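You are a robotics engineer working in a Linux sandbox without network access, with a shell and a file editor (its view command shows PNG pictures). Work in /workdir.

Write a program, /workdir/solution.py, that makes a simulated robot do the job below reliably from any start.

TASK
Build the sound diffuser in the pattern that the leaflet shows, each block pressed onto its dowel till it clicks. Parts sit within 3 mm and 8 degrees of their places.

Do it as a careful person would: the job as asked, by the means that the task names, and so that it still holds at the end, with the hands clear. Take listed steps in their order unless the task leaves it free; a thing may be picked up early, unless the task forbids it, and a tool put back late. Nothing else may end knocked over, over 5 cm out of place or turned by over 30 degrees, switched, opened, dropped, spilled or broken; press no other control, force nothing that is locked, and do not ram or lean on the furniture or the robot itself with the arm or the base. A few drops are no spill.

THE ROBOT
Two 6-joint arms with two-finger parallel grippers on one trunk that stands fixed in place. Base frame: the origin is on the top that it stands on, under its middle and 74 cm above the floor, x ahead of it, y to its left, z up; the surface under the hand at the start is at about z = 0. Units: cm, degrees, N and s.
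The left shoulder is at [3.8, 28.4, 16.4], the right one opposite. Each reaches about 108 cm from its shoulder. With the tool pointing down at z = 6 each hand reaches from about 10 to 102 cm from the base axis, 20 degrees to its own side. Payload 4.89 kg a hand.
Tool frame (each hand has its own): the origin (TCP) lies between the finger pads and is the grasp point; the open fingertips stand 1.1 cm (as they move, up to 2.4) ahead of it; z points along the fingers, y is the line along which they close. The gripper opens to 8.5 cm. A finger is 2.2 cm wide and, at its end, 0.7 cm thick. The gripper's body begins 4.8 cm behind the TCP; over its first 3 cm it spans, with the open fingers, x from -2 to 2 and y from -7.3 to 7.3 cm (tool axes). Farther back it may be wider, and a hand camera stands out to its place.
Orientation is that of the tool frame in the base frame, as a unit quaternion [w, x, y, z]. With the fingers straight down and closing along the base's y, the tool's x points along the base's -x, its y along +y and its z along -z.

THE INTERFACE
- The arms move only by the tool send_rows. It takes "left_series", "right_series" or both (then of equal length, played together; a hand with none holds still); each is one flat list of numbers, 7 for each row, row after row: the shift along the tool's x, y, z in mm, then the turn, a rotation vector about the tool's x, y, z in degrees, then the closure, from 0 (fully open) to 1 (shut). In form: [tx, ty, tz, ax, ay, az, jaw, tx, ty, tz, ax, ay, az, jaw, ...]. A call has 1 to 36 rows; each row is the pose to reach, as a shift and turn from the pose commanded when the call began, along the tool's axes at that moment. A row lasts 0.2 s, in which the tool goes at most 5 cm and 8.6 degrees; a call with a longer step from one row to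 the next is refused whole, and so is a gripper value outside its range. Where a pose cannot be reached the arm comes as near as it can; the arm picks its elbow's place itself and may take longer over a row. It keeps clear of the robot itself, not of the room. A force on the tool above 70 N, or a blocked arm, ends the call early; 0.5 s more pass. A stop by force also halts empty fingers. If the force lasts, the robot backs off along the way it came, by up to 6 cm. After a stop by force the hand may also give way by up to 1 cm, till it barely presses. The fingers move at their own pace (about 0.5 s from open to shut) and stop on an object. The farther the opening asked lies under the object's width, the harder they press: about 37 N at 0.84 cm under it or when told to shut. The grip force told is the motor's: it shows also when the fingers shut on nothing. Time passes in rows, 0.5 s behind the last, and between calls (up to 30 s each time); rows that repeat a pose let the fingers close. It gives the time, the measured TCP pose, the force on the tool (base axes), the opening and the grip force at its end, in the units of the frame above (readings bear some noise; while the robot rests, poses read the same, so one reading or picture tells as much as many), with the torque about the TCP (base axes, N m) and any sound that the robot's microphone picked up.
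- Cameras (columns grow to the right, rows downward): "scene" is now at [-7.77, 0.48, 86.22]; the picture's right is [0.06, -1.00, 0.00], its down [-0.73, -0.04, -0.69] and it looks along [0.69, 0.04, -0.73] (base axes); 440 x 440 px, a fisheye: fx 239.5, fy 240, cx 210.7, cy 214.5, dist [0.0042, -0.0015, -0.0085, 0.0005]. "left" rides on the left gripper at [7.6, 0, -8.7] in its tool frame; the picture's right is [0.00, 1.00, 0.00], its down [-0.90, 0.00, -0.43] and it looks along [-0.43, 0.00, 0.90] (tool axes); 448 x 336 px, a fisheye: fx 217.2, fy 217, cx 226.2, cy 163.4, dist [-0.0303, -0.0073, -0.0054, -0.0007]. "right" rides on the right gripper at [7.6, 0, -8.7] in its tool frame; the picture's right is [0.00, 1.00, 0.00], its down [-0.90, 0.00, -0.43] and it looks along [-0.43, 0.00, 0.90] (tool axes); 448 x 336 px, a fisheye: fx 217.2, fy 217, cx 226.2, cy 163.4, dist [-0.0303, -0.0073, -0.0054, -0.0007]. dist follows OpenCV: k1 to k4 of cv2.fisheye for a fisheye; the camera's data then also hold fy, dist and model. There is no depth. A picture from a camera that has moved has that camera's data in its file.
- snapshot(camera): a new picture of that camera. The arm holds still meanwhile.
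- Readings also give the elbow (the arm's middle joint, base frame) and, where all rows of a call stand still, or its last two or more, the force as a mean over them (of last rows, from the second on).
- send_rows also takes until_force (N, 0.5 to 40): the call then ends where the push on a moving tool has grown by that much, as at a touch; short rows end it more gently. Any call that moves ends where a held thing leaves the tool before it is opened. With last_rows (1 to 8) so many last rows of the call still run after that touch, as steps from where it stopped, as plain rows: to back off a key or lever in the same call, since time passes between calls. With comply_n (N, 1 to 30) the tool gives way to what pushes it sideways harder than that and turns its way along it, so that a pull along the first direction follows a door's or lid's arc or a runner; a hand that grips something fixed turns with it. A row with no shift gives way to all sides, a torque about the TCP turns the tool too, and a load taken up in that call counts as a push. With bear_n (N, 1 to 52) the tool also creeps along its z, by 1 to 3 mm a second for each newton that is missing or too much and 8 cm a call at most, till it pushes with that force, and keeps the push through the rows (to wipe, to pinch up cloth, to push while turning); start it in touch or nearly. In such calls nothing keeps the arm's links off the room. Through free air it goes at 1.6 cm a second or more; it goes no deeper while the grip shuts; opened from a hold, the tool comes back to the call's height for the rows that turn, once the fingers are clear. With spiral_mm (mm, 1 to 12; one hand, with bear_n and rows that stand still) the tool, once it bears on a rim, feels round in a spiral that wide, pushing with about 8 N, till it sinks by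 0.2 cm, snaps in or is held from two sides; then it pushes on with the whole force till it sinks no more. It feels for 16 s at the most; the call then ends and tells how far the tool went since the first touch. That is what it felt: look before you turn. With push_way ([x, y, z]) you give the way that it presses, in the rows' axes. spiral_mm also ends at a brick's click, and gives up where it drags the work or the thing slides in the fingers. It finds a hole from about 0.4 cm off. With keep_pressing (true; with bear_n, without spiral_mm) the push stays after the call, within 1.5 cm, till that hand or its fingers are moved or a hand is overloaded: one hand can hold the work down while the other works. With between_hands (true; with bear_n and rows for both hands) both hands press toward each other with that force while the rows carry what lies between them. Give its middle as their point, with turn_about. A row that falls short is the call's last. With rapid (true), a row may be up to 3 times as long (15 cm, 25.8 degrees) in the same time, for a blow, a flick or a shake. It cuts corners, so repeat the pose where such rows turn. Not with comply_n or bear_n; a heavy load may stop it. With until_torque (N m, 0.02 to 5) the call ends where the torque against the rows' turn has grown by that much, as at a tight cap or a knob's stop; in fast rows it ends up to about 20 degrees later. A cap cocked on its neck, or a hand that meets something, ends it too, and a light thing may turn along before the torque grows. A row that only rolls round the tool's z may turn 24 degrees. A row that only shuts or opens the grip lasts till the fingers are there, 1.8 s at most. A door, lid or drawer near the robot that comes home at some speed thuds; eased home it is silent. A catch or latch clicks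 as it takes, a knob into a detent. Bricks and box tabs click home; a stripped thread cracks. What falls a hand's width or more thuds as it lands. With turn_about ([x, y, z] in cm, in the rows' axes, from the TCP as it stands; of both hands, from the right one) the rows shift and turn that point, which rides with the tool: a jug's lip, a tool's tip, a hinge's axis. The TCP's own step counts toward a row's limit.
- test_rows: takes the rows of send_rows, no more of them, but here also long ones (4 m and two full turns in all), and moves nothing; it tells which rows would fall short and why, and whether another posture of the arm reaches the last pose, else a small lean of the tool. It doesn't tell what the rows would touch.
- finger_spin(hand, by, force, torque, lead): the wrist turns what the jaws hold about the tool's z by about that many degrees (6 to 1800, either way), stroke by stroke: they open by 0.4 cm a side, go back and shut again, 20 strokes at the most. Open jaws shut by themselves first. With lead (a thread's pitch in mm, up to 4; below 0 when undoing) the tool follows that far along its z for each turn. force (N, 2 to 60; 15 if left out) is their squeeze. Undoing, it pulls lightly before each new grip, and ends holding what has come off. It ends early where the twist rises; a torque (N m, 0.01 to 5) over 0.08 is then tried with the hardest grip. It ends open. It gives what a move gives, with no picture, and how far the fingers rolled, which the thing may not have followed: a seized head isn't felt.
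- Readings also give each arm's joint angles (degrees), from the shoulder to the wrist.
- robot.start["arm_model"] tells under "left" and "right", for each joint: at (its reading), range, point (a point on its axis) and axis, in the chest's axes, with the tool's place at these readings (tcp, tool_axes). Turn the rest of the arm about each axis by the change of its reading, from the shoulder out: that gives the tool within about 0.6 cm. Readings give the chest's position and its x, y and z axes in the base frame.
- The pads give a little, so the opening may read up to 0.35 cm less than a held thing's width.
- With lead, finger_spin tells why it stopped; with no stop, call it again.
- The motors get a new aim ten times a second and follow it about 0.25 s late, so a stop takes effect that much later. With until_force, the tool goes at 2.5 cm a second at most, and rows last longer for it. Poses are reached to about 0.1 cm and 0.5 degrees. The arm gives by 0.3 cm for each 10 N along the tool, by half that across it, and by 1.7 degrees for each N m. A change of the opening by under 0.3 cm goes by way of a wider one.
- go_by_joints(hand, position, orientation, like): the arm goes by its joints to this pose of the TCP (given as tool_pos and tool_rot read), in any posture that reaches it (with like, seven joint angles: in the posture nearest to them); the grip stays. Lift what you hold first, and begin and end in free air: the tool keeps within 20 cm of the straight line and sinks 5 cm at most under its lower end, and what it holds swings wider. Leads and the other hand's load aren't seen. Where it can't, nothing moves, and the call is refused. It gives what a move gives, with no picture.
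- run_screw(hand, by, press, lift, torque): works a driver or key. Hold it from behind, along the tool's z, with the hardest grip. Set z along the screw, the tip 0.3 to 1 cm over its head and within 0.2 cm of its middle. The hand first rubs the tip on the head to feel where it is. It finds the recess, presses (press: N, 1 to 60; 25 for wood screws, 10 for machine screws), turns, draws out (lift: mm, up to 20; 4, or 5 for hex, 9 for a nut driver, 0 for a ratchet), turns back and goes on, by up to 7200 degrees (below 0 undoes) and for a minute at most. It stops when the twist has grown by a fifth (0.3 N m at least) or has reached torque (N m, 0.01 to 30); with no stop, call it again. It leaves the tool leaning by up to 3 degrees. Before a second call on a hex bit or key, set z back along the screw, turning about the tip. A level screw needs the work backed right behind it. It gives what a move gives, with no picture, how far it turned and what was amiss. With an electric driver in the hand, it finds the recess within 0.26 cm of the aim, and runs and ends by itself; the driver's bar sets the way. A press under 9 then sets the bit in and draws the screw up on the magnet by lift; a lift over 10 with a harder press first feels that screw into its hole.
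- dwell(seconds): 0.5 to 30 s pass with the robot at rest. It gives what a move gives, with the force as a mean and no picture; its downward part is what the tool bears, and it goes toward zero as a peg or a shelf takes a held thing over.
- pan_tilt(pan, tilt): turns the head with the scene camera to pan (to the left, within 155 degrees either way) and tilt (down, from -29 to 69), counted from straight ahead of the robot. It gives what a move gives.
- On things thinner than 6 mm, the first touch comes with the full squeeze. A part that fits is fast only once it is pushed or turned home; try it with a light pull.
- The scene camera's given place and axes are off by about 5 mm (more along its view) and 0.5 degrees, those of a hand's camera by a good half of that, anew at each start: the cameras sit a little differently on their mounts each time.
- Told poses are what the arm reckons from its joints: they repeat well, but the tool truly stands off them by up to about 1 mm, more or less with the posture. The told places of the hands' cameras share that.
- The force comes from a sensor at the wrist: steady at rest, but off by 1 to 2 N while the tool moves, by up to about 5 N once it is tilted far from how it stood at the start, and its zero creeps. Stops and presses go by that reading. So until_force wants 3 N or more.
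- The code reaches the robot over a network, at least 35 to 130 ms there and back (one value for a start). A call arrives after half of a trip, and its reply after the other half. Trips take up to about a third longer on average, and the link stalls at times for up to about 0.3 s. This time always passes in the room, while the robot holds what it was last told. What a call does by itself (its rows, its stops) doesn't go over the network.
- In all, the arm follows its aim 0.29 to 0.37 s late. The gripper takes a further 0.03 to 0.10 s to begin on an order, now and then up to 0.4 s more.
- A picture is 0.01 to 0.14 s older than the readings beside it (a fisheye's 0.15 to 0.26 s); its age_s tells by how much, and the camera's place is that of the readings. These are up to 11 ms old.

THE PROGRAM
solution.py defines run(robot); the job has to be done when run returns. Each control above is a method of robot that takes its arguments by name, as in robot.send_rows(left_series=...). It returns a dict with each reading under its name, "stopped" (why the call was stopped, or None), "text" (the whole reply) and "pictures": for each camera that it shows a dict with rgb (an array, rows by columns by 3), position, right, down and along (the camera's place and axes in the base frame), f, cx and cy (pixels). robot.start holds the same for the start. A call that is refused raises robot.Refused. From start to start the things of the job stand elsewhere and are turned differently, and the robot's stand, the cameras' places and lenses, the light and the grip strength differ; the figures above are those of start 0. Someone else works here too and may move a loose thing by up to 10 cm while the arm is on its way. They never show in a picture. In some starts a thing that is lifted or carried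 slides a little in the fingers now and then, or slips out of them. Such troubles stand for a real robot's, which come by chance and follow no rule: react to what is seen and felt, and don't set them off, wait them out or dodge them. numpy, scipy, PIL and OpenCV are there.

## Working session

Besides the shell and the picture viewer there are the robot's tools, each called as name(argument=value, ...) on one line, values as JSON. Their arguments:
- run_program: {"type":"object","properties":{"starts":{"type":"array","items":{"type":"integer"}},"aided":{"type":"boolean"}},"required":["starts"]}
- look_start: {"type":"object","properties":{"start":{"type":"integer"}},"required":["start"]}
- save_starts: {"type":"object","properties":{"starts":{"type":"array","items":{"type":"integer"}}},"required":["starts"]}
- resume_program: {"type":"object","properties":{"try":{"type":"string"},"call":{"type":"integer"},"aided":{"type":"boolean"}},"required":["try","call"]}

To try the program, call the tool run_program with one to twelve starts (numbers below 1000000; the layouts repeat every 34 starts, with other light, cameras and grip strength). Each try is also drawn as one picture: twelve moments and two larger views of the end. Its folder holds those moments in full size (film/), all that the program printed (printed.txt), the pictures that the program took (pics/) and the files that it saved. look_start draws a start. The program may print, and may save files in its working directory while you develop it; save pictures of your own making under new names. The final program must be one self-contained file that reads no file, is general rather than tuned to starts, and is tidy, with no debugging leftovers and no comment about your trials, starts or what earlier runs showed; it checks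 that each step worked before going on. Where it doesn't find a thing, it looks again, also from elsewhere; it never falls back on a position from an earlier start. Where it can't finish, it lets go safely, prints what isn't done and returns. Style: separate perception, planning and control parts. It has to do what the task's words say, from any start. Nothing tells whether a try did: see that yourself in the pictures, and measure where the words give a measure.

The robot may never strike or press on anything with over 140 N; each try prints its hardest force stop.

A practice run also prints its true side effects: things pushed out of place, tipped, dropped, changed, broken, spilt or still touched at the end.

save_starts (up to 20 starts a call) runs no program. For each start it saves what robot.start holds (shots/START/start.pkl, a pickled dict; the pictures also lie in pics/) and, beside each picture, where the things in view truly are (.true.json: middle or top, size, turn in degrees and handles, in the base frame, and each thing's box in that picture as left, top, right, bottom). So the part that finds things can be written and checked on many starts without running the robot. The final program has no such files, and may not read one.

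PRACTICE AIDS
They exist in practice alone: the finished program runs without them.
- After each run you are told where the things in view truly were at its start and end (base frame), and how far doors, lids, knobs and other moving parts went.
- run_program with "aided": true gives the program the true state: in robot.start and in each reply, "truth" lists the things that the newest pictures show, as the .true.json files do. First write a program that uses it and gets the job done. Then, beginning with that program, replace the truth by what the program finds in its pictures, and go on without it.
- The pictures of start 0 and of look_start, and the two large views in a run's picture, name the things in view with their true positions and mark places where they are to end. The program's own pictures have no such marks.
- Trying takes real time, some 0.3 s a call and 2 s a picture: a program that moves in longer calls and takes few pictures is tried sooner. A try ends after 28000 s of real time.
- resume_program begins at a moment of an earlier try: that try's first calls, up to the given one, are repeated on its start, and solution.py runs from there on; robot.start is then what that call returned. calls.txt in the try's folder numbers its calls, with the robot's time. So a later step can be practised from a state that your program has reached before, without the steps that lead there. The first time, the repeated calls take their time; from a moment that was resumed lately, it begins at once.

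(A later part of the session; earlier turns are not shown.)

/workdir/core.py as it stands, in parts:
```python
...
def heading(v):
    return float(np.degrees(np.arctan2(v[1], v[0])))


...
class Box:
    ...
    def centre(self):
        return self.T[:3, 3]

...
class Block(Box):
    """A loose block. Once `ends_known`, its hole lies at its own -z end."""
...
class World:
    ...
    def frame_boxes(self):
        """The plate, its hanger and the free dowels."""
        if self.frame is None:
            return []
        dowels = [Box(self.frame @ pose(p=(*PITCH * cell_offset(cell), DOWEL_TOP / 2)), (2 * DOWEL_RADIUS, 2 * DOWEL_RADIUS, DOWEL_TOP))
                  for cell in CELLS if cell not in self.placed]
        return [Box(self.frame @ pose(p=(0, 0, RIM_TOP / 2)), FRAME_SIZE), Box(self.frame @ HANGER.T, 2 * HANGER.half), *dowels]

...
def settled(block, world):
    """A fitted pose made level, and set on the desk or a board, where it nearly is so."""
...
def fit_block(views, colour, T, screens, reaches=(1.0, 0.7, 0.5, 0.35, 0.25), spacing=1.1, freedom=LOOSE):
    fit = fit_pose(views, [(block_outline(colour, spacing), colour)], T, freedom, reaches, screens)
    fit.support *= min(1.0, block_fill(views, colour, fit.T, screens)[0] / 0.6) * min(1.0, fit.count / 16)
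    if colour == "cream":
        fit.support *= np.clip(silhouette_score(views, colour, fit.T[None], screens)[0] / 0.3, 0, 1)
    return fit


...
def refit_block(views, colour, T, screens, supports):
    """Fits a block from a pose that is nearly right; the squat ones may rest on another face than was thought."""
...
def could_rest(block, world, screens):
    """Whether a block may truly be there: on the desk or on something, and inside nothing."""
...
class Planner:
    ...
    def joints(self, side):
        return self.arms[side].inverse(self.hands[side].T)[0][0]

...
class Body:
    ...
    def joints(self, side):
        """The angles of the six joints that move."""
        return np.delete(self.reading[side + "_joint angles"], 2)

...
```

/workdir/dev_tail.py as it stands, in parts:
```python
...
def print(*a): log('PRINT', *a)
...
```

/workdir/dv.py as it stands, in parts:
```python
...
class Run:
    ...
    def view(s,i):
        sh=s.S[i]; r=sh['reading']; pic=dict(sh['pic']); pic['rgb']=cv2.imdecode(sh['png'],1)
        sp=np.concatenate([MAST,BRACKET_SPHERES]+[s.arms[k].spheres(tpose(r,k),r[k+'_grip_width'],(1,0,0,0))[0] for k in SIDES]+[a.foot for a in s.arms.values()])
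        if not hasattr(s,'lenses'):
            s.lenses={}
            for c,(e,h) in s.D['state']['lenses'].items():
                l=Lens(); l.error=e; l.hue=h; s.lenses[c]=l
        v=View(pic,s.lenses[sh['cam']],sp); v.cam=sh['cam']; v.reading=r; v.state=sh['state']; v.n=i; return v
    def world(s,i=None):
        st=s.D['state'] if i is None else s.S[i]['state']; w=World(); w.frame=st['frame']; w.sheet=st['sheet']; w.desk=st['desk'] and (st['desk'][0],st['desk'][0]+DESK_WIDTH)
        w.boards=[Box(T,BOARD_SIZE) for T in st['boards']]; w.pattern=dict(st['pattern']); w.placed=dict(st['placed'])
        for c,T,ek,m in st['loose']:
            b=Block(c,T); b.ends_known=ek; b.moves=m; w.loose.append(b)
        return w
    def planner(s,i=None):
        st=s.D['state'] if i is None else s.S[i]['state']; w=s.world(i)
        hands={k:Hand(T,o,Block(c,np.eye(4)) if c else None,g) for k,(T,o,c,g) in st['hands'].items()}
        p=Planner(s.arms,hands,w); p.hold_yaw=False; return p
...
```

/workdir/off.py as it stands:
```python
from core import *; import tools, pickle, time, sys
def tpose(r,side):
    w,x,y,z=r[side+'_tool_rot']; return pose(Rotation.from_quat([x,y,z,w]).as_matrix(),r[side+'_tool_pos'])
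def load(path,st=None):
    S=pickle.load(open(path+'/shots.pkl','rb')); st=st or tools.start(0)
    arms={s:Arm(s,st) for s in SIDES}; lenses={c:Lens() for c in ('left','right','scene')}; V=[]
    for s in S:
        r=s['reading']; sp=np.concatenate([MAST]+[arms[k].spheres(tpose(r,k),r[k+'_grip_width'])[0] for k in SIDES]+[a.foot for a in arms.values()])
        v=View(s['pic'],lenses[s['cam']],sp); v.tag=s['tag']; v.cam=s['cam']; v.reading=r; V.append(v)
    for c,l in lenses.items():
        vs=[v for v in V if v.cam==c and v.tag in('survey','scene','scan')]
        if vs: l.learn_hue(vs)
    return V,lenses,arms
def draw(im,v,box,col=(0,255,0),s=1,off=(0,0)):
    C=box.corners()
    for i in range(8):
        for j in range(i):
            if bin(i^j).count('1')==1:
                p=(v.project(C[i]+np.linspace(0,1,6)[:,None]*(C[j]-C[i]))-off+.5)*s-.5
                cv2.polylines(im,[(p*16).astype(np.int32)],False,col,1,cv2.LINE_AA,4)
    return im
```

```bash
cd /workdir && cat parts/p7_task.py
```

```text
# ======================================================================================
# The job: looking about
# ======================================================================================
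SURVEY_SPOTS = ((58, 54), (40, 54), (22, 54), (22, 31), (40, 31), (58, 31), (44, 9), (22, 9))  # on the left half
HOLE_CONTRAST = 0.2


class Scout:
    """Decides where to look, and keeps the world model in step with the pictures."""

    def __init__(self, body, planner, world):
        self.body, self.planner, self.world = body, planner, world
        self.lost_near = []  # places from where blocks went missing, still to be looked at
        self.lost_at = []  # all such places
        self.unfound = 0  # blocks that the last thorough search didn't turn up

    def held(self):
        return [Block(hand.block.colour, hand.T @ inverse(hand.grasp)) for hand in self.body.hands.values() if hand.block]

    def missing(self, colour):
        known = [block.colour for block in self.world.loose + self.held()] + list(self.world.placed.values())
        return EACH - known.count(colour)

    def look_at(self, point, distance, count=1, **wishes):
        """Up to `count` pictures of a point, each from elsewhere."""
        views = []
        for _ in range(count + 2):
            move = self.planner.viewpoint(np.array(point, float), distance, unlike=views, **wishes)
            if not move:
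                break
            try:
                go(self.body, self.planner, move)
            except Setback:
                continue
            views.append(self.body.look(move.side))
            if len(views) == count:
                break
        return views

    def sweep(self, distance=44):
        """Pictures of the whole desk."""
        return [view for side, sign in SIDES.items() for x, y in SURVEY_SPOTS
                for view in self.look_at((x, sign * y, 0), distance, sides=[side]) or self.look_at((x, sign * y, 0), distance)]

    def learn_hues(self, views):
        for lens in self.body.lenses.values():
            lens.learn_hue([view for view in views if view.lens is lens])

    def check_shoulders(self):
        """Finds the tall blocks that a shoulder could sweep away, before either arm turns."""
        body, planner = self.body, self.planner
        views = [body.view(camera, picture) for camera, picture in body.reading.get("pictures", {}).items()]
        for side, hand in body.hands.items():
            for q in planner.unfolding(side, body.joints(side)):
                body.set_joints(side, q)
            with contextlib.suppress(Setback):
                body.travel(side, [straight(hand.T, shifted(hand.T, max(0, 38 - hand.T[2, 3]) * Z))])
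        for side, arm in body.arms.items():
            for shape in ((18, 58, 40, 90, 0), (-3, 82, 52, 90, 0), PARKED[0]):
                goal = arm.forward(np.array([(planner.joints(side)[0], *shape)]))[0]
                legs = planner.route(side, goal, beside=planner.body_spheres(other(side)))
                with contextlib.suppress(Setback):
                    body.travel(side, legs or [])
                if legs and shape is not PARKED[0]:
                    views.append(body.look(side))
        body.turn_head(0, 62)
        views.append(body.look("scene"))
        self.learn_hues(views)
        for colour in ("blue", "black"):
            self.world.loose += search_blocks(views, self.world, colour, planner.fixtures(), ((3, 34), (-70, 70)))
        planner.hold_yaw = False

    def survey(self):
        """Finds all the things of the job and reads the leaflet."""
        world = self.world
        self.check_shoulders()
        for distance in (44, 50, 46):
            views = self.sweep(distance)
            self.learn_hues(views)
            world.desk, world.sheet = search_desk(views), search_sheet(views)
            frame = search_frame(views, world)
            if world.sheet is not None and frame.support > 0.2:
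                break
        else:
            raise Stuck("the frame or the leaflet isn't to be seen")
        world.frame = frame.T
        views = self.calibrate(views)
        world.boards = search_boards(views, world)
        world.loose = []
        self.add_blocks(views)
        self.read_pattern(views)

    def calibrate(self, views):
        """Learns from pictures of the frame how the hand cameras sit; gives the pictures that still show it truly."""
        world = self.world
        for _ in range(3):
            close = [view for side in SIDES for view in self.look_at(apply(world.frame, 2 * Z), 25, 3, sides=[side])]
            latest = search_frame(close[-2:] or views, world)
            moved = latest.support > 0.2 and gap(latest.T, world.frame)[0] > 1.5
            frame = None if moved else calibrate_lenses(views + close, world)
            if frame is not None:
                world.frame = frame @ flat_pose(0, 0, 0 if hanger_lead(views + close, frame, world.loose) > 0 else 180)
                return views + close
            views = self.sweep()
            world.frame = search_frame(views, world).T
        raise Stuck("the frame isn't to be seen well")

    def read_pattern(self, views):
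        """Reads the leaflet till three pictures agree."""
        world = self.world
        chart, readings = apply(world.sheet, (*CHART_AT, 1.0)), []
        for distance in (30, 24, 36, None):
            readings += filter(None, (read_chart(view, world.sheet, world.loose) for view in views))
            likeliest_reading = max(readings, key=readings.count, default=None)
            if readings.count(likeliest_reading) >= (3 if distance else 1):
                world.pattern = likeliest_reading
                return
            views = self.look_at(chart, distance, 2, way=world.sheet[:3, 2] + 0.3 * Z, spread=15) if distance else []
        raise Stuck("the leaflet's pattern can't be read")

    def add_blocks(self, views, near=None, radius=0.0):
        """Adds the missing blocks that these pictures show, all over the desk or near a point."""
        region = {} if near is None else {"region": [(middle - radius, middle + radius) for middle in near[:2]]}
        for colour in ("orange", "blue", "black", "cream"):
            if views and self.missing(colour) > 0:
                self.world.loose += search_blocks(views, self.world, colour, self.planner.fixtures(), **region)

    def examine_doubtful(self):
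        """Takes a close look at blocks that the pictures leave in doubt, and drops those that are too many."""
        world = self.world
        for block in sorted(world.loose, key=lambda block: block.support):
            if not block.examined and (block.support < 0.65 or self.missing(block.colour) < 0):
                block.examined = True
                views = self.look_at(block.centre, 26, 2, but=block)
                if views:
                    world.loose.remove(block)
                    region = [(middle - 10, middle + 10) for middle in block.centre[:2]]
                    for found in search_blocks(views, world, block.colour, self.planner.fixtures(), region):
                        found.examined, found.moves = True, block.moves
                        world.loose.append(found)
        for block in sorted(world.loose, key=lambda block: block.support):
            if self.missing(block.colour) < 0:
                world.loose.remove(block)

    def doubt_all(self):
        """Has the blocks that are due, and all that may be in their way, looked at anew."""
        due = [block for block in self.world.loose if block.colour == self.world.due()]
        for block in due + self.planner.hindrances(due):
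            block.examined, block.support = False, 0.0
        self.unfound = 0

    def find_blocks(self):
        """Looks for the blocks that are missing: near where they were, all over the desk, then in its hidden corners."""
        def lacking():
            self.examine_doubtful()
            return sum(self.missing(colour) for colour in COLOURS)

        views = []
        while self.lost_near:
            point = self.lost_near.pop() * (1, 1, 0) + 3 * Z
            if lacking() > self.unfound:
                views = self.look_at(point, 36, 3)
                self.confirm_frame(views)
                self.add_blocks(views, point, 24)
        world = self.world
        if lacking() > self.unfound or not any(block.colour == world.due() for block in world.loose):
            views += self.sweep(46)
            self.confirm_frame(views)
            world.boards = search_boards(views, world)
            self.add_blocks(views)
            spots = grid(np.arange(5, 76, 3), np.arange(world.desk[0] + 2, world.desk[1] - 2, 3), [2.5])
            spots = spots[np.min([box.distance(spots) for box in world.screens() + world.leaflet_boxes()], axis=0) > 1.5]
            for _ in range(14):
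                if not lacking():
                    break
                seen = sum(view.sees(spots, world.screens()) * (30 / np.linalg.norm(spots - view.eye, axis=1)) ** 2 for view in views)
                spot = spots[np.argmin(seen)]
                spots = spots[np.linalg.norm(spots - spot, axis=1) > 9]
                close = self.look_at(spot, 32)
                views += close
                self.add_blocks(close, spot, 20)
        self.unfound = lacking()

    def confirm_frame(self, views):
        """Finds the frame anew if the nearest of these pictures shows its place, but not the frame."""
        world = self.world
        for view in best_views(views, apply(world.frame, 3 * Z), [], 1):
            if view.sees(world.frame_boxes()[0].corners()).mean() > 0.7 and track_frame(view, world, self.held()) is None:
                self.find_frame()

    def find_frame(self):
        world = self.world
        middle = world.frame[:3, 3]
        views = self.look_at(middle + 4 * Z, 40, 2)
        fit = search_frame(views, world, *[(c - 16, c + 16) for c in middle[:2]])
        if fit.support < 0.5:
            fit = search_frame(self.sweep(46), world)
        if fit.support < 0.35:
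            raise Setback("the frame isn't to be seen")
        world.frame = fit.T

    def lose(self, block):
        self.world.loose.remove(block)
        self.lost_near.append(block.centre)
        self.lost_at.append(block.centre)

    def keeps_turning_up(self, block):
        """Whether a block was missed at its place, and found there again, so often that one picture can't refute it."""
        return sum(np.linalg.norm(block.centre - place) < 0.8 for place in self.lost_at) >= 2

    def review(self, view, but=None):
        """Forgets the blocks that a picture shows to be gone from their places."""
        for block in list(self.world.loose):
            screens = self.world.screens(block) + self.held()
            if block is not but and not self.keeps_turning_up(block) and seems_gone(view, block, screens):
                self.lose(block)

    def track_block(self, block, view):
        """Refines a block's pose and ends from a close picture."""
        world = self.world
        self.review(view, block)
        screens = world.screens(block)
        supports = screens + world.boards + world.frame_boxes()
        fit = refit_block([view], block.colour, block.T, screens, supports)
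        if fit.support > 0.5 and could_rest(Block(block.colour, fit.T), world, screens):
            joint = fit_block([view] + block.views[:3], block.colour, fit.T, screens, (0.4, 0.3, 0.25), 0.7)
            agreed = joint.support > fit.support - 0.2 and gap(joint.T, fit.T)[0] < 0.5
            same_axis = fit.T[:3, 2] @ block.T[:3, 2] > 0.8
            block.T, block.views = (joint.T, [view] + block.views) if agreed else (fit.T, [view])
            block.T, block.ends_known = settled(block, world), block.ends_known and same_axis
        elif not (shows_edges(view, block, screens) or self.keeps_turning_up(block)):
            self.lose(block)
            raise Setback(f"the {block.colour} block isn't where it was")
        if not block.ends_known and block.T[2, 2] < -0.5:
            block.turn_ends()
        for end in (1, -1):
            contrast = hole_contrast(view, block, end, screens)
            if contrast is not None:
                if (contrast > HOLE_CONTRAST) == (end == 1):
                    block.turn_ends()
                block.ends_known = True
                break

    def seek_hole(self, block):
        """Looks at an end of a lying block, to see whether that is the one with the hole."""
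        block.ends_sought = True
        middle = apply(self.world.frame, 0 * Z)
        for end in sorted((1, -1), key=lambda end: -end * block.T[:3, 2] @ (unit(middle - block.centre) + 3 * Z)):
            normal = end * block.T[:3, 2]
            point = block.centre + (block.half[2] + 0.6) * normal
            if not block.ends_known and normal[2] > -0.25:
                for view in self.look_at(point, 19, way=normal + 0.85 * Z, spread=8, but=block):
                    self.track_block(block, view)

    def track_held(self, side, view):
        """Measures how the block sits in the fingers."""
        hand, tool = self.body.hands[side], self.body.measured(side)
        fit = fit_held(view, hand.block.colour, tool @ inverse(hand.grasp))
        if fit.support > 0.35:
            hand.grasp = inverse(fit.T) @ tool


# ======================================================================================
# The job: building
# ======================================================================================
MOST_STEPS = 220


class Builder:
    def __init__(self, robot):
        self.world, self.body = World(), Body(robot)
        self.planner = Planner(self.body.arms, self.body.hands, self.world)
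        self.scout = Scout(self.body, self.planner, self.world)
        self.misses = 0  # of the held block at the dowel
        self.fresh_looks = 0  # at the whole desk, since a block last clicked home

    def build(self):
        for _ in range(MOST_STEPS):
            try:
                side = self.busy_hand()
                if not self.world.pattern:
                    self.scout.survey()
                elif side:
                    self.deliver(side)
                elif self.world.due():
                    self.fetch()
                else:
                    return
            except Setback as setback:
                print("Trying again:", setback)
        raise Stuck("too many tries")

    def busy_hand(self):
        """The hand that holds a block, if any; one that has lost its block is opened."""
        for side, hand in self.body.hands.items():
            if hand.block and self.body.holds_block(side):
                return side
            if hand.block:
                print(f"The {hand.block.colour} block has slipped out of the {side} hand.")
                self.scout.lost_near.append(apply(hand.T @ inverse(hand.grasp), 0 * Z))
                hand.block = None
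                self.body.travel(side, [straight(hand.T, shifted(hand.T, max(0, 20 - hand.T[2, 3]) * Z))])
                self.body.grip(side, FULL_OPENING)
        return None

    def is_ready(self, move):
        distance, angle = gap(self.body.hands[move.side].T, move.ready)
        return distance < 3.5 and angle < 12

    def fetch(self):
        """Goes to the next block, looks at it and takes it."""
        scout, planner = self.scout, self.planner
        scout.find_blocks()
        move = planner.next_pick()
        if not move:
            self.fresh_looks += 1
            if self.fresh_looks > 2:
                raise Stuck(f"no {self.world.due()} block can be found or reached")
            scout.doubt_all()
            planner.failures.clear()
            return
        block = move.block
        if block.turns_left() == 1 and not (block.ends_known or block.ends_sought):
            scout.seek_hole(block)
            return
        go(self.body, planner, move)
        scout.track_block(block, self.body.look(move.side))
        if not scout.lost_near:
            move = planner.next_pick()
            if move and move.block is block and self.is_ready(move):
                (self.take if move.slide is None else self.drag)(move)

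    def drag(self, move):
        """Slides a block along under the shut fingertips, and has it looked at anew."""
        body, side, block = self.body, move.side, move.block
        self.planner.drags += 1
        go(body, self.planner, move)
        body.grip(side, 0)
        if not body.feel(side, [shifted(move.goal, Z)], 6) and body.feel(side, [shifted(move.goal, -1.5 * Z)], 4, 0.25):
            body.wipe(side, move.slide)
            block.T, block.views = shifted(block.T, move.slide / 2), []
        else:
            self.planner.failures.append((side, move.goal))
        block.examined, block.support = False, 0.0
        body.relax(side)
        self.withdraw(side, backed(body.hands[side].T, 7))

    def take(self, move):
        body, planner, side, block = self.body, self.planner, move.side, move.block
        hand = body.hands[side]
        go(body, planner, move)
        body.grip(side, move.opening)
        arrived = not body.feel(side, [move.goal], 6) and gap(body.measured(side), move.goal)[0] < 0.5
        if arrived:
            body.grip(side, 0)
        if not body.holds_block(side):
            planner.failures.append((side, move.goal))
            body.grip(side, min(FULL_OPENING, max(move.opening, body.width(side) + 0.8)))
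            self.withdraw(side, move.ready)
            self.scout.lose(block)
            raise Setback(f"the {block.colour} block wasn't grasped")
        lift = planner.lift(side, move.goal, block)
        self.world.loose.remove(block)
        hand.block, hand.grasp, self.misses = block, centred(inverse(block.T) @ move.goal), 0
        cell = self.cell_under(block)
        if cell and self.holds_fast(side):
            self.leave_on(side, cell)
            return
        body.travel(side, [lift], 2.5)
        self.scout.track_held(side, body.look(side))

    def withdraw(self, side, to):
        """Draws the empty hand back, and opens it."""
        self.body.travel(side, [straight(self.body.hands[side].T, to)], 2.5)
        self.body.grip(side, FULL_OPENING)

    def cell_under(self, block):
        """The free cell of its own colour on which a block sits home, if any."""
        return next((cell for cell in self.world.free_cells(block.colour) if block.turns_left() == 0
                     and gap(self.world.frame @ seat(cell, block.colour), block.T)[0] < 0.4), None)

    def holds_fast(self, side):
        """Tries the held block with a light pull."""
        body = self.body
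        body.relax(side)
        seated = body.hands[side].T
        fast = body.feel(side, [shifted(seated, 0.9 * Z)], 4.5, 0.15) and body.holds_block(side)
        if fast:
            body.follow(side, [[seated]], 0.3)
        return fast

    def deliver(self, side):
        """Takes the held block to its dowel, or else to a free spot."""
        body, planner, scout, world = self.body, self.planner, self.scout, self.world
        hand = body.hands[side]
        move = hand.block.colour == world.due() and self.misses < 4 and planner.seating(side)
        if not move:
            self.set_down(side)
            return
        go(body, planner, move)
        view = body.look(side)
        scout.track_held(side, view)
        scout.review(view)
        frame = track_frame(view, world, scout.held())
        if frame is None:
            planner.failures.append((side, move.goal))
            scout.find_frame()
            raise Setback("the frame wasn't where it had been")
        world.frame = frame
        move = planner.seating(side)
        if move and self.is_ready(move):
            self.press_on(move)

    def press_on(self, move):
        """Lowers the held block between its neighbours, and presses it onto the dowel till it clicks."""
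        body, side = self.body, move.side
        hand = body.hands[side]

        def height():
            return body.measured(side)[2, 3] - move.goal[2, 3]

        path = self.planner.descent(move)
        over = shifted(path[0], (move.ready[2, 3] - path[0][2, 3]) * Z)
        body.clicked = False
        body.travel(side, [straight(hand.T, over)], 1.5)
        if not body.feel(side, path, 6, 0.35):
            body.feel(side, [shifted(move.goal, -0.7 * Z)], 12, 0.15)
        before = np.inf
        while not body.clicked and body.holds_block(side) and 0.5 < height() < before - 0.5:
            before = height()
            body.search_hole(side)
        if not body.clicked and body.holds_block(side) and height() < 0.5:
            body.feel(side, [shifted(hand.T, -0.9 * Z)], 18, 0.15)
        if body.holds_block(side) and (body.clicked or (height() < 0.5 and self.holds_fast(side))):
            self.leave_on(side, move.cell)
            return
        self.misses += 1
        if self.misses > 1:
            self.planner.failures.append((side, move.goal))
        body.travel(side, [straight(hand.T, shifted(hand.T, (move.ready[2, 3] - hand.T[2, 3]) * Z))], 1.0)
        if body.holds_block(side):
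            raise Setback("the block didn't click home")

    def leave_on(self, side, cell):
        body, hand = self.body, self.body.hands[side]
        self.world.placed[cell], hand.block = hand.block.colour, None
        self.fresh_looks = self.planner.drags = 0
        body.relax(side)
        body.grip(side, RELEASE_OPENING)
        self.withdraw(side, shifted(hand.T, max(5, TRAVEL_HEIGHT + 2.5 - hand.T[2, 3]) * Z))

    def set_down(self, side):
        """Puts the held block down on a free spot, and lets go of it once the desk bears it."""
        body, planner, scout = self.body, self.planner, self.scout
        hand = body.hands[side]
        for looked in (False, True):
            move = planner.set_down(side)
            if not move:
                self.let_go(side)
                raise Setback("there was no way to a free spot")
            go(body, planner, move)
            if not looked:
                view = body.look(side)
                scout.track_held(side, view)
                scout.review(view)
        borne = body.feel(side, [shifted(move.goal, -1.6 * Z)], 4, 0.25)
        if not body.holds_block(side):
            return
        if not borne or body.measured(side)[2, 3] > move.goal[2, 3] + 1.5:
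            planner.failures.append((side, move.goal))
            body.travel(side, [straight(hand.T, move.ready)], 1.5)
            raise Setback("the spot isn't as it looked")
        block, hand.block = hand.block, None
        block.T, block.views, block.moves = hand.T @ inverse(hand.grasp), [], block.moves + 1
        block.T = settled(block, self.world)
        self.world.loose.append(block)
        body.relax(side)
        body.grip(side, 7.0)
        self.withdraw(side, backed(hand.T, 9))

    def let_go(self, side):
        """Lowers the held block where it is, till something bears it, and lets go of it."""
        body, hand = self.body, self.body.hands[side]
        body.feel(side, [shifted(hand.T, -hand.T[2, 3] * Z)], 4)
        self.planner.failures += [(side, hand.T)] * 2
        self.scout.lost_near.append(hand.T[:3, 3])
        hand.block = None
        body.relax(side)
        body.grip(side, RELEASE_OPENING)
        self.withdraw(side, shifted(hand.T, TRAVEL_HEIGHT * Z))

    def finish(self):
        """Lets go of what is still held, takes the hands away, and tells what isn't done."""
        for attempt in range(6):
            try:
                side = self.busy_hand()
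                if side:
                    (self.set_down if attempt < 3 else self.let_go)(side)
                    continue
                for side in SIDES:
                    legs = self.planner.parking(side)
                    if legs and not self.planner.is_parked(side):
                        self.body.travel(side, legs)
                break
            except Setback as trouble:
                print("While clearing the hands:", trouble)
        left = [cell for cell in CELLS if cell not in self.world.placed]
        print(f"Not done: the dowels at (row, column) {left} have no block." if left else "All twelve blocks have clicked home.")


def run(robot):
    builder = Builder(robot)
    try:
        builder.build()
    except (Setback, Stuck) as reason:
        print("Stopping:", reason)
    builder.finish()
```

```bash
cd /workdir && python3 why.py 031_start103 -; python3 why.py 031_start103 66;  python3 why.py 031_start103 43; python3 dv.py 031_start103 b 44 64 65 66 67
```

```text
(np.float64(-68.5), np.float64(52.5)) [ 53.1 -10.9   0. ]
orange [ 17.04 -47.23   3.85] [ 0. -0.  1.] False
left yaws (np.float64(-170.0), np.float64(170.0)) [-15.  -5.  60.  55.  90.  -0.]
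right yaws (np.float64(-170.0), np.float64(170.0)) [105.  -5.  60.  55.  90.  -0.]
[(('left', 'reach'), 56), (('left', 'shut', -1), 20), (('left', 'shut', -2), 4), (('left', 'shut', -3), 40), (('right', 'approach'), 7), (('right', 'reach'), 64), (('right', 'route'), 12), (('right', 'shut', -1), 10), (('right', 'shut', -2), 2), (('right', 'shut', -3), 24), (('right', 'shut', 0), 1)]
(np.float64(-68.5), np.float64(52.5)) [ 53.1 -10.9   0. ]
orange [ 17.04 -47.23   3.85] [ 0. -0.  1.] False
left yaws (np.float64(-170.0), np.float64(170.0)) [-15.  -5.  60.  55.  90.  -0.]
right yaws (np.float64(-170.0), np.float64(170.0)) [ 21. -42. 138.  83.  96. -23.]
[(('left', 'reach'), 56), (('left', 'shut', -1), 20), (('left', 'shut', -2), 4), (('left', 'shut', -3), 40), (('right', 'OK'), 12), (('right', 'approach'), 7), (('right', 'reach'), 64), (('right', 'shut', -1), 10), (('right', 'shut', -2), 2), (('right', 'shut', -3), 24), (('right', 'shut', 0), 1)]
(np.float64(-68.5), np.float64(52.5)) [ 53.1 -10.9   0. ]
orange [45.4   2.55  2.25] [-0.05  1.    0.  ] False
left yaws (np.float64(-170.0), np.float64(170.0)) [-14.  -4.  59.  54.  90.   1.]
right yaws (np.float64(-170.0), np.float64(170.0)) [ 40.   1. 123. 124.  90.  -1.]
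[(('left', 'OK'), 56), (('left', 'shut', -1), 6), (('left', 'shut', -2), 2), (('left', 'shut', 0), 4), (('right', 'OK'), 33), (('right', 'route'), 23), (('right', 'shut', -1), 2), (('right', 'shut', -2), 2), (('right', 'shut', -3), 8)]
orange [ 17.09 -47.33   3.85] [-0. -0.  1.] False
left yaws (np.float64(-170.0), np.float64(170.0)) [-14.  -4.  59.  54.  90.   1.]
right yaws (np.float64(-170.0), np.float64(170.0)) [ 40.   1. 123. 124.  90.  -1.]
[(('left', 'reach'), 56), (('left', 'shut', -1), 20), (('left', 'shut', -2), 4), (('left', 'shut', -3), 40), (('right', 'OK'), 7), (('right', 'approach'), 7), (('right', 'reach'), 64), (('right', 'route'), 5), (('right', 'shut', -1), 7), (('right', 'shut', -2), 4), (('right', 'shut', -3), 24), (('right', 'shut', 0), 2)]
```

View /workdir/v/a.png

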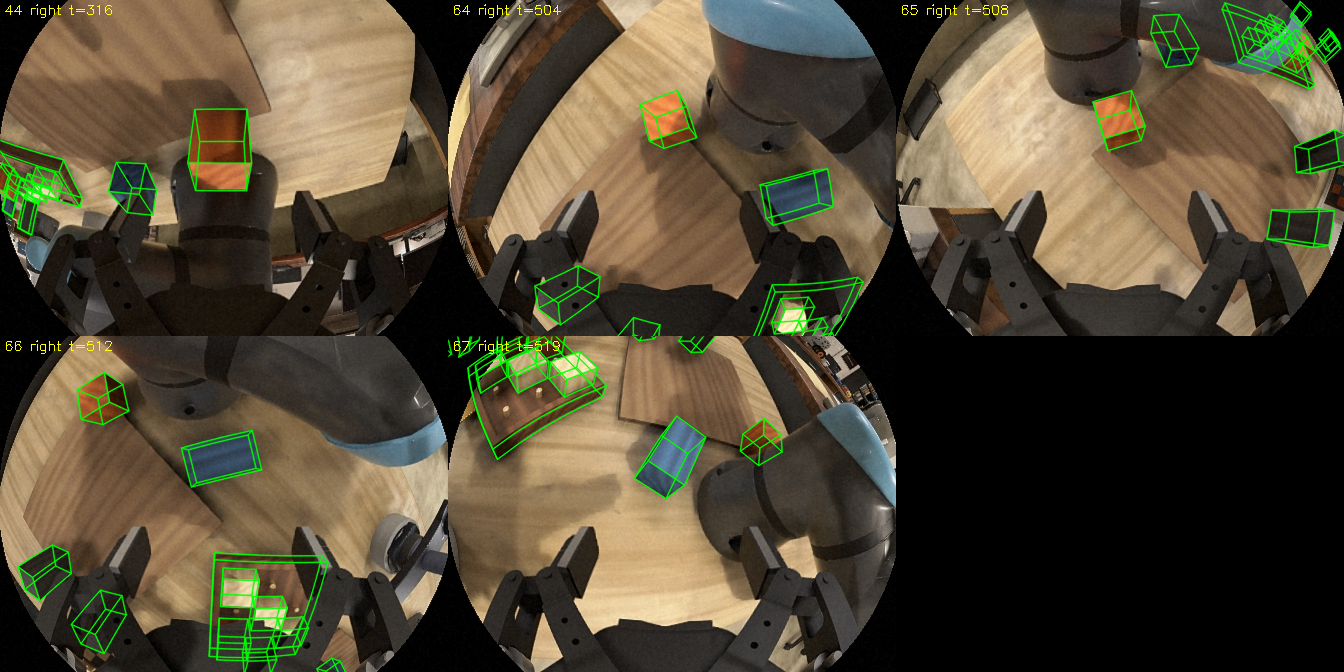

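```bash
cd /workdir && cat parts/p4b_finders.py | sed -n 1,330p
```

```text
# ======================================================================================
# Perception: finding the things
# ======================================================================================
FLAT = (30, 30, 1e-3, 1e-3, 1e-3, 30)  # freedom of a thing that stands flat on the desk
LOOSE = (3, 3, 2, 25, 25, 25)
MOUNT_SPREAD = np.array([0.3, 0.3, 0.5, 0.005, 0.005, 0.005])  # how far a hand camera may sit off its told place


def plane(xs, ys, z):
    return grid(xs, ys, [z]).reshape(len(xs), len(ys), 3)


def frame_parts(world):
    parts = [(Outline.of_box(Box(pose(p=(0, 0, RIM_TOP / 2)), FRAME_SIZE), 1.2, top_only=True), None)]
    for colour in COLOURS:
        boxes = [Box(seat(cell, c), block_size(c)) for cell, c in world.placed.items() if c == colour]
        if boxes:
            parts.append((join([Outline.of_box(box, 0.7, top_only=True) for box in boxes]), colour))
    free = [Outline.of_dowel(cell) for cell in CELLS if cell not in world.placed]
    return parts + ([(join(free), "dowel")] if free else [])


def join(outlines):
    return Outline(*(np.concatenate([getattr(o, name) for o in outlines]) for name in ("points", "first", "second")))


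class Shrunk(Box):
    """A box that doesn't hide its own edges."""

    def hides(self, eye, points, grow=0.0):
        return super().hides(eye, points + 0.35 * unit(eye - points), -0.03)


def fit_frame(views, world, T, reaches, others=()):
    def screens(frame):
        return [Shrunk(box.T, 2 * box.half) for box in world.placed_boxes(frame)] + world.loose + list(others)

    return fit_pose(views, frame_parts(world), T, FLAT, reaches, screens)


def calibrate_lenses(views, world):
    """Finds how the cameras sit from pictures of the bare frame; gives the frame's pose, or None if they disagree."""
    marks = np.concatenate([[(*PITCH * cell_offset(cell), DOWEL_EDGE) for cell in CELLS],
                            CORNERS[1::2] * FRAME_SIZE * (0.5, 0.5, 1)])
    sightings = []
    for view in views:
        if view.sees(apply(world.frame, marks)).mean() > 0.7:
            fit = max((fit_pose([view], frame_parts(world), world.frame @ pose(p=start), (3, 3, 1.5, 1.5, 1.5, 10),
                                (0.6, 0.45, 0.3, 0.2, 0.15)) for start in (0 * X, *0.6 * compass(6))), key=lambda fit: fit.support)
            seen = marks[view.sees(apply(fit.T, marks))]
            if fit.support > 0.6:
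                sightings.append((view, seen, view.project(apply(fit.T, seen))))
    lenses = list(dict.fromkeys(view.lens for view in views))
    if any(sum(view.lens is lens for view, _, _ in sightings) < 2 for lens in lenses):
        return None

    def misfits(unknowns):
        for lens, error in zip(lenses, unknowns[3:].reshape(-1, 6)):
            lens.error = error * MOUNT_SPREAD
        frame = world.frame @ flat_pose(*unknowns[:3])
        pixels = [(view.project(apply(frame, seen)) - found).ravel() for view, seen, found in sightings]
        return np.concatenate([np.concatenate(pixels) / 0.7, unknowns[3:]])

    best = least_squares(misfits, np.zeros(3 + 6 * len(lenses)), loss="soft_l1").x
    if np.sqrt(np.mean(misfits(best) ** 2)) < 1.5:
        return world.frame @ flat_pose(*best[:3])
    misfits(0 * best)
    return None


def track_frame(view, world, others=()):
    """The frame's pose from one picture, or None where it isn't about where it was."""
    fit = fit_frame([view], world, world.frame, (0.6, 0.45, 0.3, 0.2, 0.15), others)
    rivals = [fit_frame([view], world, fit.T @ pose(p=PITCH * way), (0.15,), others).support for way in compass(4)]
    return fit.T if fit.count > 40 and fit.support > max(0.5, *rivals) and gap(fit.T, world.frame)[0] < 1.5 else None


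def search_frame(views, world, xs=(5, 62), ys=(-42, 42)):
    """Finds the frame by its dowels and the blocks that already sit on it."""
    step = 0.3
    xs, ys = np.arange(xs[0] - 10, xs[1] + 10, step), np.arange(ys[0] - 10, ys[1] + 10, step)
    maps = {None: ndimage.gaussian_filter(ndimage.maximum_filter(
        agreement(views, "dowel", plane(xs, ys, DOWEL_EDGE))[0], 2), 0.7)}
    maps[None] -= ndimage.uniform_filter(maps[None], 9)
    for colour in set(world.placed.values()):
        top = agreement(views, colour, plane(xs, ys, PLATE_TOP + HEIGHTS[colour]))[0]
        maps[colour] = ndimage.uniform_filter(top, 15) - 0.5 * ndimage.uniform_filter(top, 25)
    border, found = int(10 / step), []
    for yaw in np.arange(0, 360 if world.placed else 180, 2.0):
        score = 0
        for cell in CELLS:
            i, j = border + np.round(turn(Z, yaw)[:2, :2] @ cell_offset(cell) * PITCH / step).astype(int)
            score = score + maps[world.placed.get(cell)][i:i + len(xs) - 2 * border, j:j + len(ys) - 2 * border]
        i, j = np.unravel_index(score.argmax(), score.shape)
        found.append((score[i, j], xs[border + i], ys[border + j], yaw))
    T = flat_pose(*max(found)[1:])
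    near = best_views(views, T[:3, 3] + 3 * Z, [], 8)
    fit = fit_frame(near, world, T, (0.6, 0.5, 0.4, 0.3))
    if not world.placed and hanger_lead(views, fit.T, world.loose) < 0:
        fit.T = fit.T @ flat_pose(0, 0, 180)
    return fit


def hanger_lead(views, frame, screens):
    """By how much more the frame's +y side shows the brass hanger than its other side."""
    spots = apply(HANGER.T, grid([-1.7, -1, 1, 1.7], [-0.7, 0, 0.7], [0.5]))
    sides = [agreement(views, "brass", apply(frame @ flat_pose(0, 0, yaw), spots), screens)[0].mean() for yaw in (0, 180)]
    return sides[0] - sides[1]


def sheet_pose(x, y, yaw):
    return flat_pose(x, y, yaw - 90) @ pose(turn(X, SHEET_SLOPE))


def search_sheet(views):
    """Finds the leaflet: white within its margins, dark at the chart, and no paper round it."""
    width, length = SHEET_SIZE
    side, rising = width / 2, np.linspace(1, length - 1, 8)
    white = np.concatenate([grid([-side + 0.8, side - 0.8], rising, [0]), grid(np.linspace(-19, 19, 9), [0.7, 13.6], [0])])
    dark = np.concatenate([grid([-side - 1.2, side + 1.2], rising[:4], [0]), grid(np.linspace(-19, 19, 9), [-1.2], [0]),
                           grid(CHART_AT[0] + np.array([-4, 0, 4]), CHART_AT[1] + np.array([-3, 0, 3]), [0])])
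    best = np.array([55.0, 0.0, 0.0])
    for steps, counts in (((1.5, 1.5, 5), (10, 26, 3)), ((0.4, 0.4, 1), (4, 4, 4))):
        trials = best + grid(*[step * np.arange(-n, n + 1) for step, n in zip(steps, counts)])
        poses = np.array([sheet_pose(0, 0, yaw) for yaw in np.unique(trials[:, 2])])
        turned = poses[np.unique(trials[:, 2], return_inverse=True)[1], :3, :3]
        points = np.concatenate([white, dark]) @ np.swapaxes(turned, 1, 2) + (trials * (1, 1, 0))[:, None]
        paper = agreement(views, "paper", points)[0]
        score = paper[:, :len(white)].mean(1) - paper[:, len(white):].mean(1)
        best = trials[score.argmax()]
    return sheet_pose(*best) if score.max() > 0.2 else None


def read_chart(view, sheet, screens):
    """The pattern from the leaflet's view from above, or None where this picture leaves a doubt."""
    middles = np.array([(*CHART_PITCH * cell_offset(cell), 0) for cell in CELLS])
    half = CHART_PITCH * np.array([2, 1.5]) + 0.6
    border = np.concatenate([grid(np.linspace(-0.9, 0.9, 8) * half[0], [-half[1], half[1]], [0]),
                             grid([-half[0], half[0]], np.linspace(-0.9, 0.9, 6) * half[1], [0])])
    outward = 0.4 * np.sign(border) * np.isclose(np.abs(border), (*half, 1))
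    places = grid(CHART_AT[0] + np.arange(-1.6, 1.7, 0.15), CHART_AT[1] + np.arange(-1.6, 1.7, 0.15), [0])[:, None]

    def colours(points):
        return view.sample(view.smooth, apply(sheet, points))

    contrast = tones(colours(places + border + outward))[2] - tones(colours(places + border - outward))[2]
    place = places[np.minimum(contrast, 1).mean(1).argmax()]
    patches = place + middles[:, None] + grid([-0.5, 0, 0.5], [-0.5, 0, 0.5], [0])
    if np.minimum(contrast, 1).mean(1).max() < 0.6 or view.sees(apply(sheet, patches), screens).mean(1).min() < 1:
        return None
    paper = np.median(colours(place + border + 1.5 * outward), 0)
    u, v, l = (a - b for a, b in zip(tones(np.median(colours(patches), 1)), tones(paper)))
    names = np.where(u < -0.3, "orange", np.where(u + v > 0.3, "blue", np.where(l > np.median(l[np.abs(u) < 0.15]), "cream", "black")))
    if any((names == colour).sum() != EACH for colour in COLOURS) or l[names == "cream"].min() < l[names == "black"].max() + 0.2:
        return None
    hanger = grid([-0.8, 0.8], half[1] + np.array([0.5, 1.1]), [0])
    for way in (1, -1):
        if tones(colours(place + way * hanger))[1].mean() < tones(paper)[1] - 0.25:
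            return dict(zip(CELLS, (str(name) for name in names[::way])))
    return None


def search_desk(views):
    """y of the desk's right and left edges."""
    ys = np.arange(-90, 90, 0.5)
    wood = np.median(agreement(views, "desk", plane(np.arange(10, 70, 1.5), ys, 0), doubt=0.05)[0], 0)
    rise, span = np.correlate(wood, np.repeat([-1, 1], 12), "same"), int(DESK_WIDTH / 0.5)
    right = ys[(rise[:-span] - rise[span:]).argmax()]
    return right, right + DESK_WIDTH


def search_boards(views, world):
    xs, ys = np.arange(0, 75, 0.5), np.arange(-75, 75, 0.5)
    points = plane(xs, ys, BOARD_SIZE[2])
    evidence = agreement(views, "board", points)[0] - agreement(views, "desk", points)[0]
    evidence[(world.frame_boxes()[0].distance(points) < 0.5) | (points[..., 1] < world.desk[0])] = -0.5
    local, boards = plane(np.arange(-24, 24.1, 0.5), np.arange(-24, 24.1, 0.5), 0), []
    for _ in range(2):
        found = []
        for yaw in np.arange(-90, 90, 3.0):
            kernel = Box(flat_pose(0, 0, yaw), (*BOARD_SIZE[:2], 9)).distance(local) < 0
            score = cv2.filter2D(evidence, -1, kernel / kernel.sum(), borderType=cv2.BORDER_CONSTANT)
            i, j = np.unravel_index(score.argmax(), score.shape)
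            found.append((score[i, j], xs[i], ys[j], yaw))
        if max(found)[0] > 0.15:
            boards.append(Box(flat_pose(*max(found)[1:], BOARD_SIZE[2] / 2), BOARD_SIZE))
            evidence[boards[-1].distance(points) < 1] = -0.5
    return boards


@functools.lru_cache(maxsize=None)
def resting_turns(colour):
    """Ways in which a block may stand, lie or lean."""
    turns = [turn(Z, yaw) for yaw in range(0, 90, 10)]
    turns += [turn(Z, way) @ turn(X, 18) @ turn(Z, yaw) for way in range(0, 360, 45) for yaw in range(0, 90, 22)]
    turns += [turn(Z, yaw) @ turn(X, pitch) @ turn(Z, roll) for yaw in range(0, 180, 12)
              for pitch, roll in ((90, 0), (90, 18), (90, -18), (74, 0), (106, 0), (56, 0), (124, 0))]
    return np.array(turns)


def settled(block, world):
    """A fitted pose made level, and set on the desk or a board, where it nearly is so."""
    R = block.T[:3, :3]
    up = R[:, np.abs(R[2]).argmax()]
    up = up * np.sign(up[2])
    if angle_between(up, Z) > 3.5:
        return block.T
    T = pose(turn_onto(up, Z) @ R, block.centre)
    lowest = Box(T, 2 * block.half).corners()[:, 2].min()
    floor = BOARD_SIZE[2] if world.board_edge(block.centre) < 0.5 else 0.0
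    return shifted(T, (floor - lowest) * Z) if abs(floor - lowest) < 0.45 else T


def steadiness(colour, T, supports):
    """1 for a pose in which a block is borne on all sides, less where it would hover, fall over or sink in."""
    outline = apply(T, block_outline(colour, 1.1).points)
    gaps = np.min([outline[:, 2]] + [box.distance(outline) for box in supports], axis=0)
    borne = (outline[gaps < 0.55] - T[:3, 3]) @ compass(8).T
    if gaps.min() < -0.7:
        return 0.72 if gaps.min() > -1.2 else 0.4
    return 1.0 if borne.max(0, initial=-9).min() > -0.3 else 0.72


def block_fill(views, colour, T, screens):
    """Share of a block's visible faces that has its colour, and how much of them is seen."""
    normals = np.repeat(np.concatenate([np.eye(3), -np.eye(3)]), 8, axis=0)
    spots = np.where(normals != 0, normals, np.tile(0.6 * CORNERS, (6, 1))) * np.array(block_size(colour)) / 2
    points, normals = apply(T, spots), normals @ T[:3, :3].T
    total, seen, whole = 0.0, 1e-3, 1e-2
    for view in views:
        facing = -(unit(points - view.eye) * normals).sum(-1)
        weight = counted_faces(colour, [normals], [facing - 0.2])[0] * facing
        whole += weight.sum()
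        weight = weight * view.sees(points, screens, before_robot=colour in UNLIKE_ROBOT)
        total, seen = total + weight @ view.sample(view.looks(colour), points), seen + weight.sum()
    return total / seen, seen / whole


def fit_block(views, colour, T, screens, reaches=(1.0, 0.7, 0.5, 0.35, 0.25), spacing=1.1, freedom=LOOSE):
    fit = fit_pose(views, [(block_outline(colour, spacing), colour)], T, freedom, reaches, screens)
    fit.support *= min(1.0, block_fill(views, colour, fit.T, screens)[0] / 0.6) * min(1.0, fit.count / 16)
    if colour == "cream":
        fit.support *= np.clip(silhouette_score(views, colour, fit.T[None], screens)[0] / 0.3, 0, 1)
    return fit


def likeliest(fits, colour, supports):
    return max(fits, key=lambda fit: fit.support * steadiness(colour, fit.T, supports))


def refit_block(views, colour, T, screens, supports):
    """Fits a block from a pose that is nearly right; the squat ones may rest on another face than was thought."""
    turns = [np.eye(3)] + ([turn(X, 90), turn(Y, 90)] if abs(HEIGHTS[colour] - WIDTH) < 2 else [])
    reaches, plumb = (0.8, 0.6, 0.4, 0.3, 0.25), np.abs(T[2, :3]) > 0.99999
    fits = [fit_block(views, colour, T @ pose(R), screens, reaches, 0.7) for R in turns]
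    fits[0].support += 0.02
    if plumb.any():  # one that rested level most likely still does
        fits.append(fit_block(views, colour, T, screens, reaches, 0.7, np.where([*plumb, *~plumb], 0.2, LOOSE)))
        fits[-1].support += 0.06
    return likeliest(fits, colour, supports)


def locate_block(views, colour, point, screens, supports):
    """The best pose for a block of this colour round a point."""
    turns = resting_turns(colour)
    rise = np.abs(turns[:, 2]) @ (np.array(block_size(colour)) / 2)
    floor = max(0.0, point[2] - 3.6)
    poses = np.tile(np.eye(4), (len(turns), 1, 1))
    poses[:, :3, :3], poses[:, :2, 3], poses[:, 2, 3] = turns, point[:2], rise + floor + 0.4
    for step, keep in ((1.3, 40), (0.6, 14), (0.3, 6)):
        moves = np.concatenate([grid([-step, 0, step], [-step, 0, step], [0]), grid([0], [0], [-0.5, 0.6])])
        trials = np.repeat(poses[:, None], len(moves), 1)
        trials[..., :3, 3] += moves
        scores = silhouette_score(views[:5], colour, trials.reshape(-1, 4, 4), screens).reshape(len(poses), -1)
        order = np.argsort(-scores.max(1))[:keep]
        poses = trials[order, scores.argmax(1)[order]]
        if scores.max() < 0.12:
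            return Fit(poses[0], 0.0, 0)
    if colour == "cream":
        upright = [flat_pose(*xy, yaw, floor + 2) for xy in (poses[0, :2, 3], point[:2]) for yaw in (0, 30, 60)]
        poses = np.concatenate([poses[:4], upright])
    fit = likeliest([fit_block(views, colour, T, screens) for T in poses], colour, supports)
    return refit_block(views, colour, fit.T, screens, supports) if fit.support > 0.2 else fit


def could_rest(block, world, screens):
    """Whether a block may truly be there: on the desk or on something, and inside nothing."""
    things = screens + world.frame_boxes() + world.leaflet_boxes()[1:]
    core, lowest = apply(block.T, 0.5 * CORNERS * block.half), block.corners()[:, 2].min()
    outline = apply(block.T, block_outline(block.colour, 1.1).points)
    borne = lowest < BOARD_SIZE[2] + 0.9 or any(box.distance(outline).min() < 0.7 for box in things)
    return (borne and lowest > -0.9 and world.on_desk(block.centre, -0.5)
            and all(box.distance(core).min() > 0 for box in things))


def colour_peaks(views, world, colour, region):
    """Places where the views agree on a block's colour, best first."""
    xs, ys = (np.arange(*span, 0.75) for span in region)
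    layers = [(xs, ys, 3.5)]
    if world.frame is not None:
        over_frame = [axis[np.abs(axis - middle) < 15] for axis, middle in zip((xs, ys), world.frame[:2, 3])]
        tallest = max((HEIGHTS[placed] for placed in world.placed.values()), default=1.2)
        layers += [(*over_frame, z) for z in np.arange(6, tallest + 6, 2.5) if min(map(len, over_frame))]
    peaks = []
    for layer in layers:
        points = plane(*layer)
        filled = agreement(views, colour, points, world.leaflet_boxes()[:1])[0]
        score = ndimage.uniform_filter(filled, 4) - (0.7 * ndimage.uniform_filter(filled, 14) if colour == "cream" else 0)
        score = ndimage.gaussian_filter(score, 1.2) * world.on_desk(points, 0.5)
        for box in world.screens() + world.leaflet_boxes()[1:]:
            score[box.distance(points) < 0.8] = 0
        high = (score == ndimage.maximum_filter(score, 5)) & (score > (0.1 if colour == "cream" else 0.3))
        peaks += [(value - 0.01 * point[2], *point) for value, point in zip(score[high], points[high])]
    return [np.array(peak[1:]) for peak in sorted(peaks, reverse=True)]


def search_blocks(views, world, colour, fixtures, region=((3, 80), (-76, 76))):
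    """Blocks of one colour besides those that the world knows, best first; fixtures are the robot's fixed spheres."""
    def clear_of_robot(point):
        return (np.linalg.norm(fixtures[:, :3] - point, axis=1) > fixtures[:, 3] + 1.5).all()

    found = []
    for point in list(filter(clear_of_robot, colour_peaks(views, world, colour, region)))[:9]:
        screens = world.screens() + found
        near = best_views(views, point, screens, 7)
        if near and all(block.distance(point) > 0.8 for block in found):
            supports = screens + world.boards + world.frame_boxes()
            fit = locate_block(near, colour, point, screens, supports)
            block = Block(colour, fit.T, fit.support * steadiness(colour, fit.T, supports) * min(1, 0.4 + 0.3 * len(near)), near)
            if fit.support > 0.42 and clear_of_robot(block.centre) and could_rest(block, world, screens):
```

```bash
cd /workdir && cat > t20.py <<'E'
from dv import *
R=Run('031_start103')
for i in (44,60,61,62,63,64,65,66,67):
    p=R.planner(i); print(i, R.S[i]['reading']['t'], p.joints('right').round(), p.hands['right'].T[:3,3])
v=R.view(44); w=R.world(44)
b=[b for b in w.loose if b.colour=='orange' and b.centre[0]<25][0]
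print(b.T, [ (x.centre, heading(x.T[:3,0])) for x in w.boards])
screens=w.screens(b); sup=screens+w.boards+w.frame_boxes()
fit=refit_block([v],b.colour,b.T,screens,sup); print(fit.T,fit.support, could_rest(Block('orange',fit.T),w,screens))
f=fit_block([v],b.colour,b.T,screens,(0.4,0.3,0.25),0.7); print(f.T,f.support)
print(settled(b,w))
E
python3 t20.py
```

```text
44 315.6 [-53. -23. 142.  89. 104. 157.] [ 20.86 -49.34  11.28]
60 473.0 [-63. -19. 133.  80. 100. -15.] [ 21.68 -53.08  15.2 ]
61 477.8 [ 11. -41. 145.  85. 117. -27.] [ 18.12 -37.19  15.71]
62 480.4 [ 21. -42. 138.  83.  96. -24.] [ 15.69 -26.8   17.88]
63 487.0 [105.  -7. 136.  87. 122. -66.] [  0.5  -23.89  11.91]
64 503.5 [  7. -40. 142.  87. 119. -33.] [ 20.63 -38.5   17.31]
65 507.9 [-60. -15. 128.  79.  99. -13.] [ 24.2  -54.39  16.8 ]
66 512.0 [ 21. -42. 138.  83.  96. -23.] [ 15.67 -26.62  17.88]
67 518.7 [105.  -6. 136.  87. 122. -66.] [  0.48 -23.71  11.91]
[[  0.45  -0.9   -0.    17.09]
 [  0.9    0.45  -0.   -47.33]
 [  0.     0.     1.     3.85]
 [  0.     0.     0.     1.  ]] [(array([ 33.  , -38.5 ,   0.55]), 0.0), (array([33.5 , 22.5 ,  0.55]), 0.0)]
[[ -0.01  -0.89   0.46  14.52]
 [  0.01   0.46   0.89 -45.91]
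 [ -1.     0.02   0.     2.51]
 [  0.     0.     0.     1.  ]] 0.848438488809686 True
[[  0.46  -0.89  -0.01  17.05]
 [  0.89   0.46   0.   -47.3 ]
 [  0.    -0.01   1.     3.77]
 [  0.     0.     0.     1.  ]] 0.978242937637412
[[  0.45  -0.9    0.    17.09]
 [  0.9    0.45  -0.   -47.33]
 [  0.     0.     1.     3.85]
 [  0.     0.     0.     1.  ]]
```

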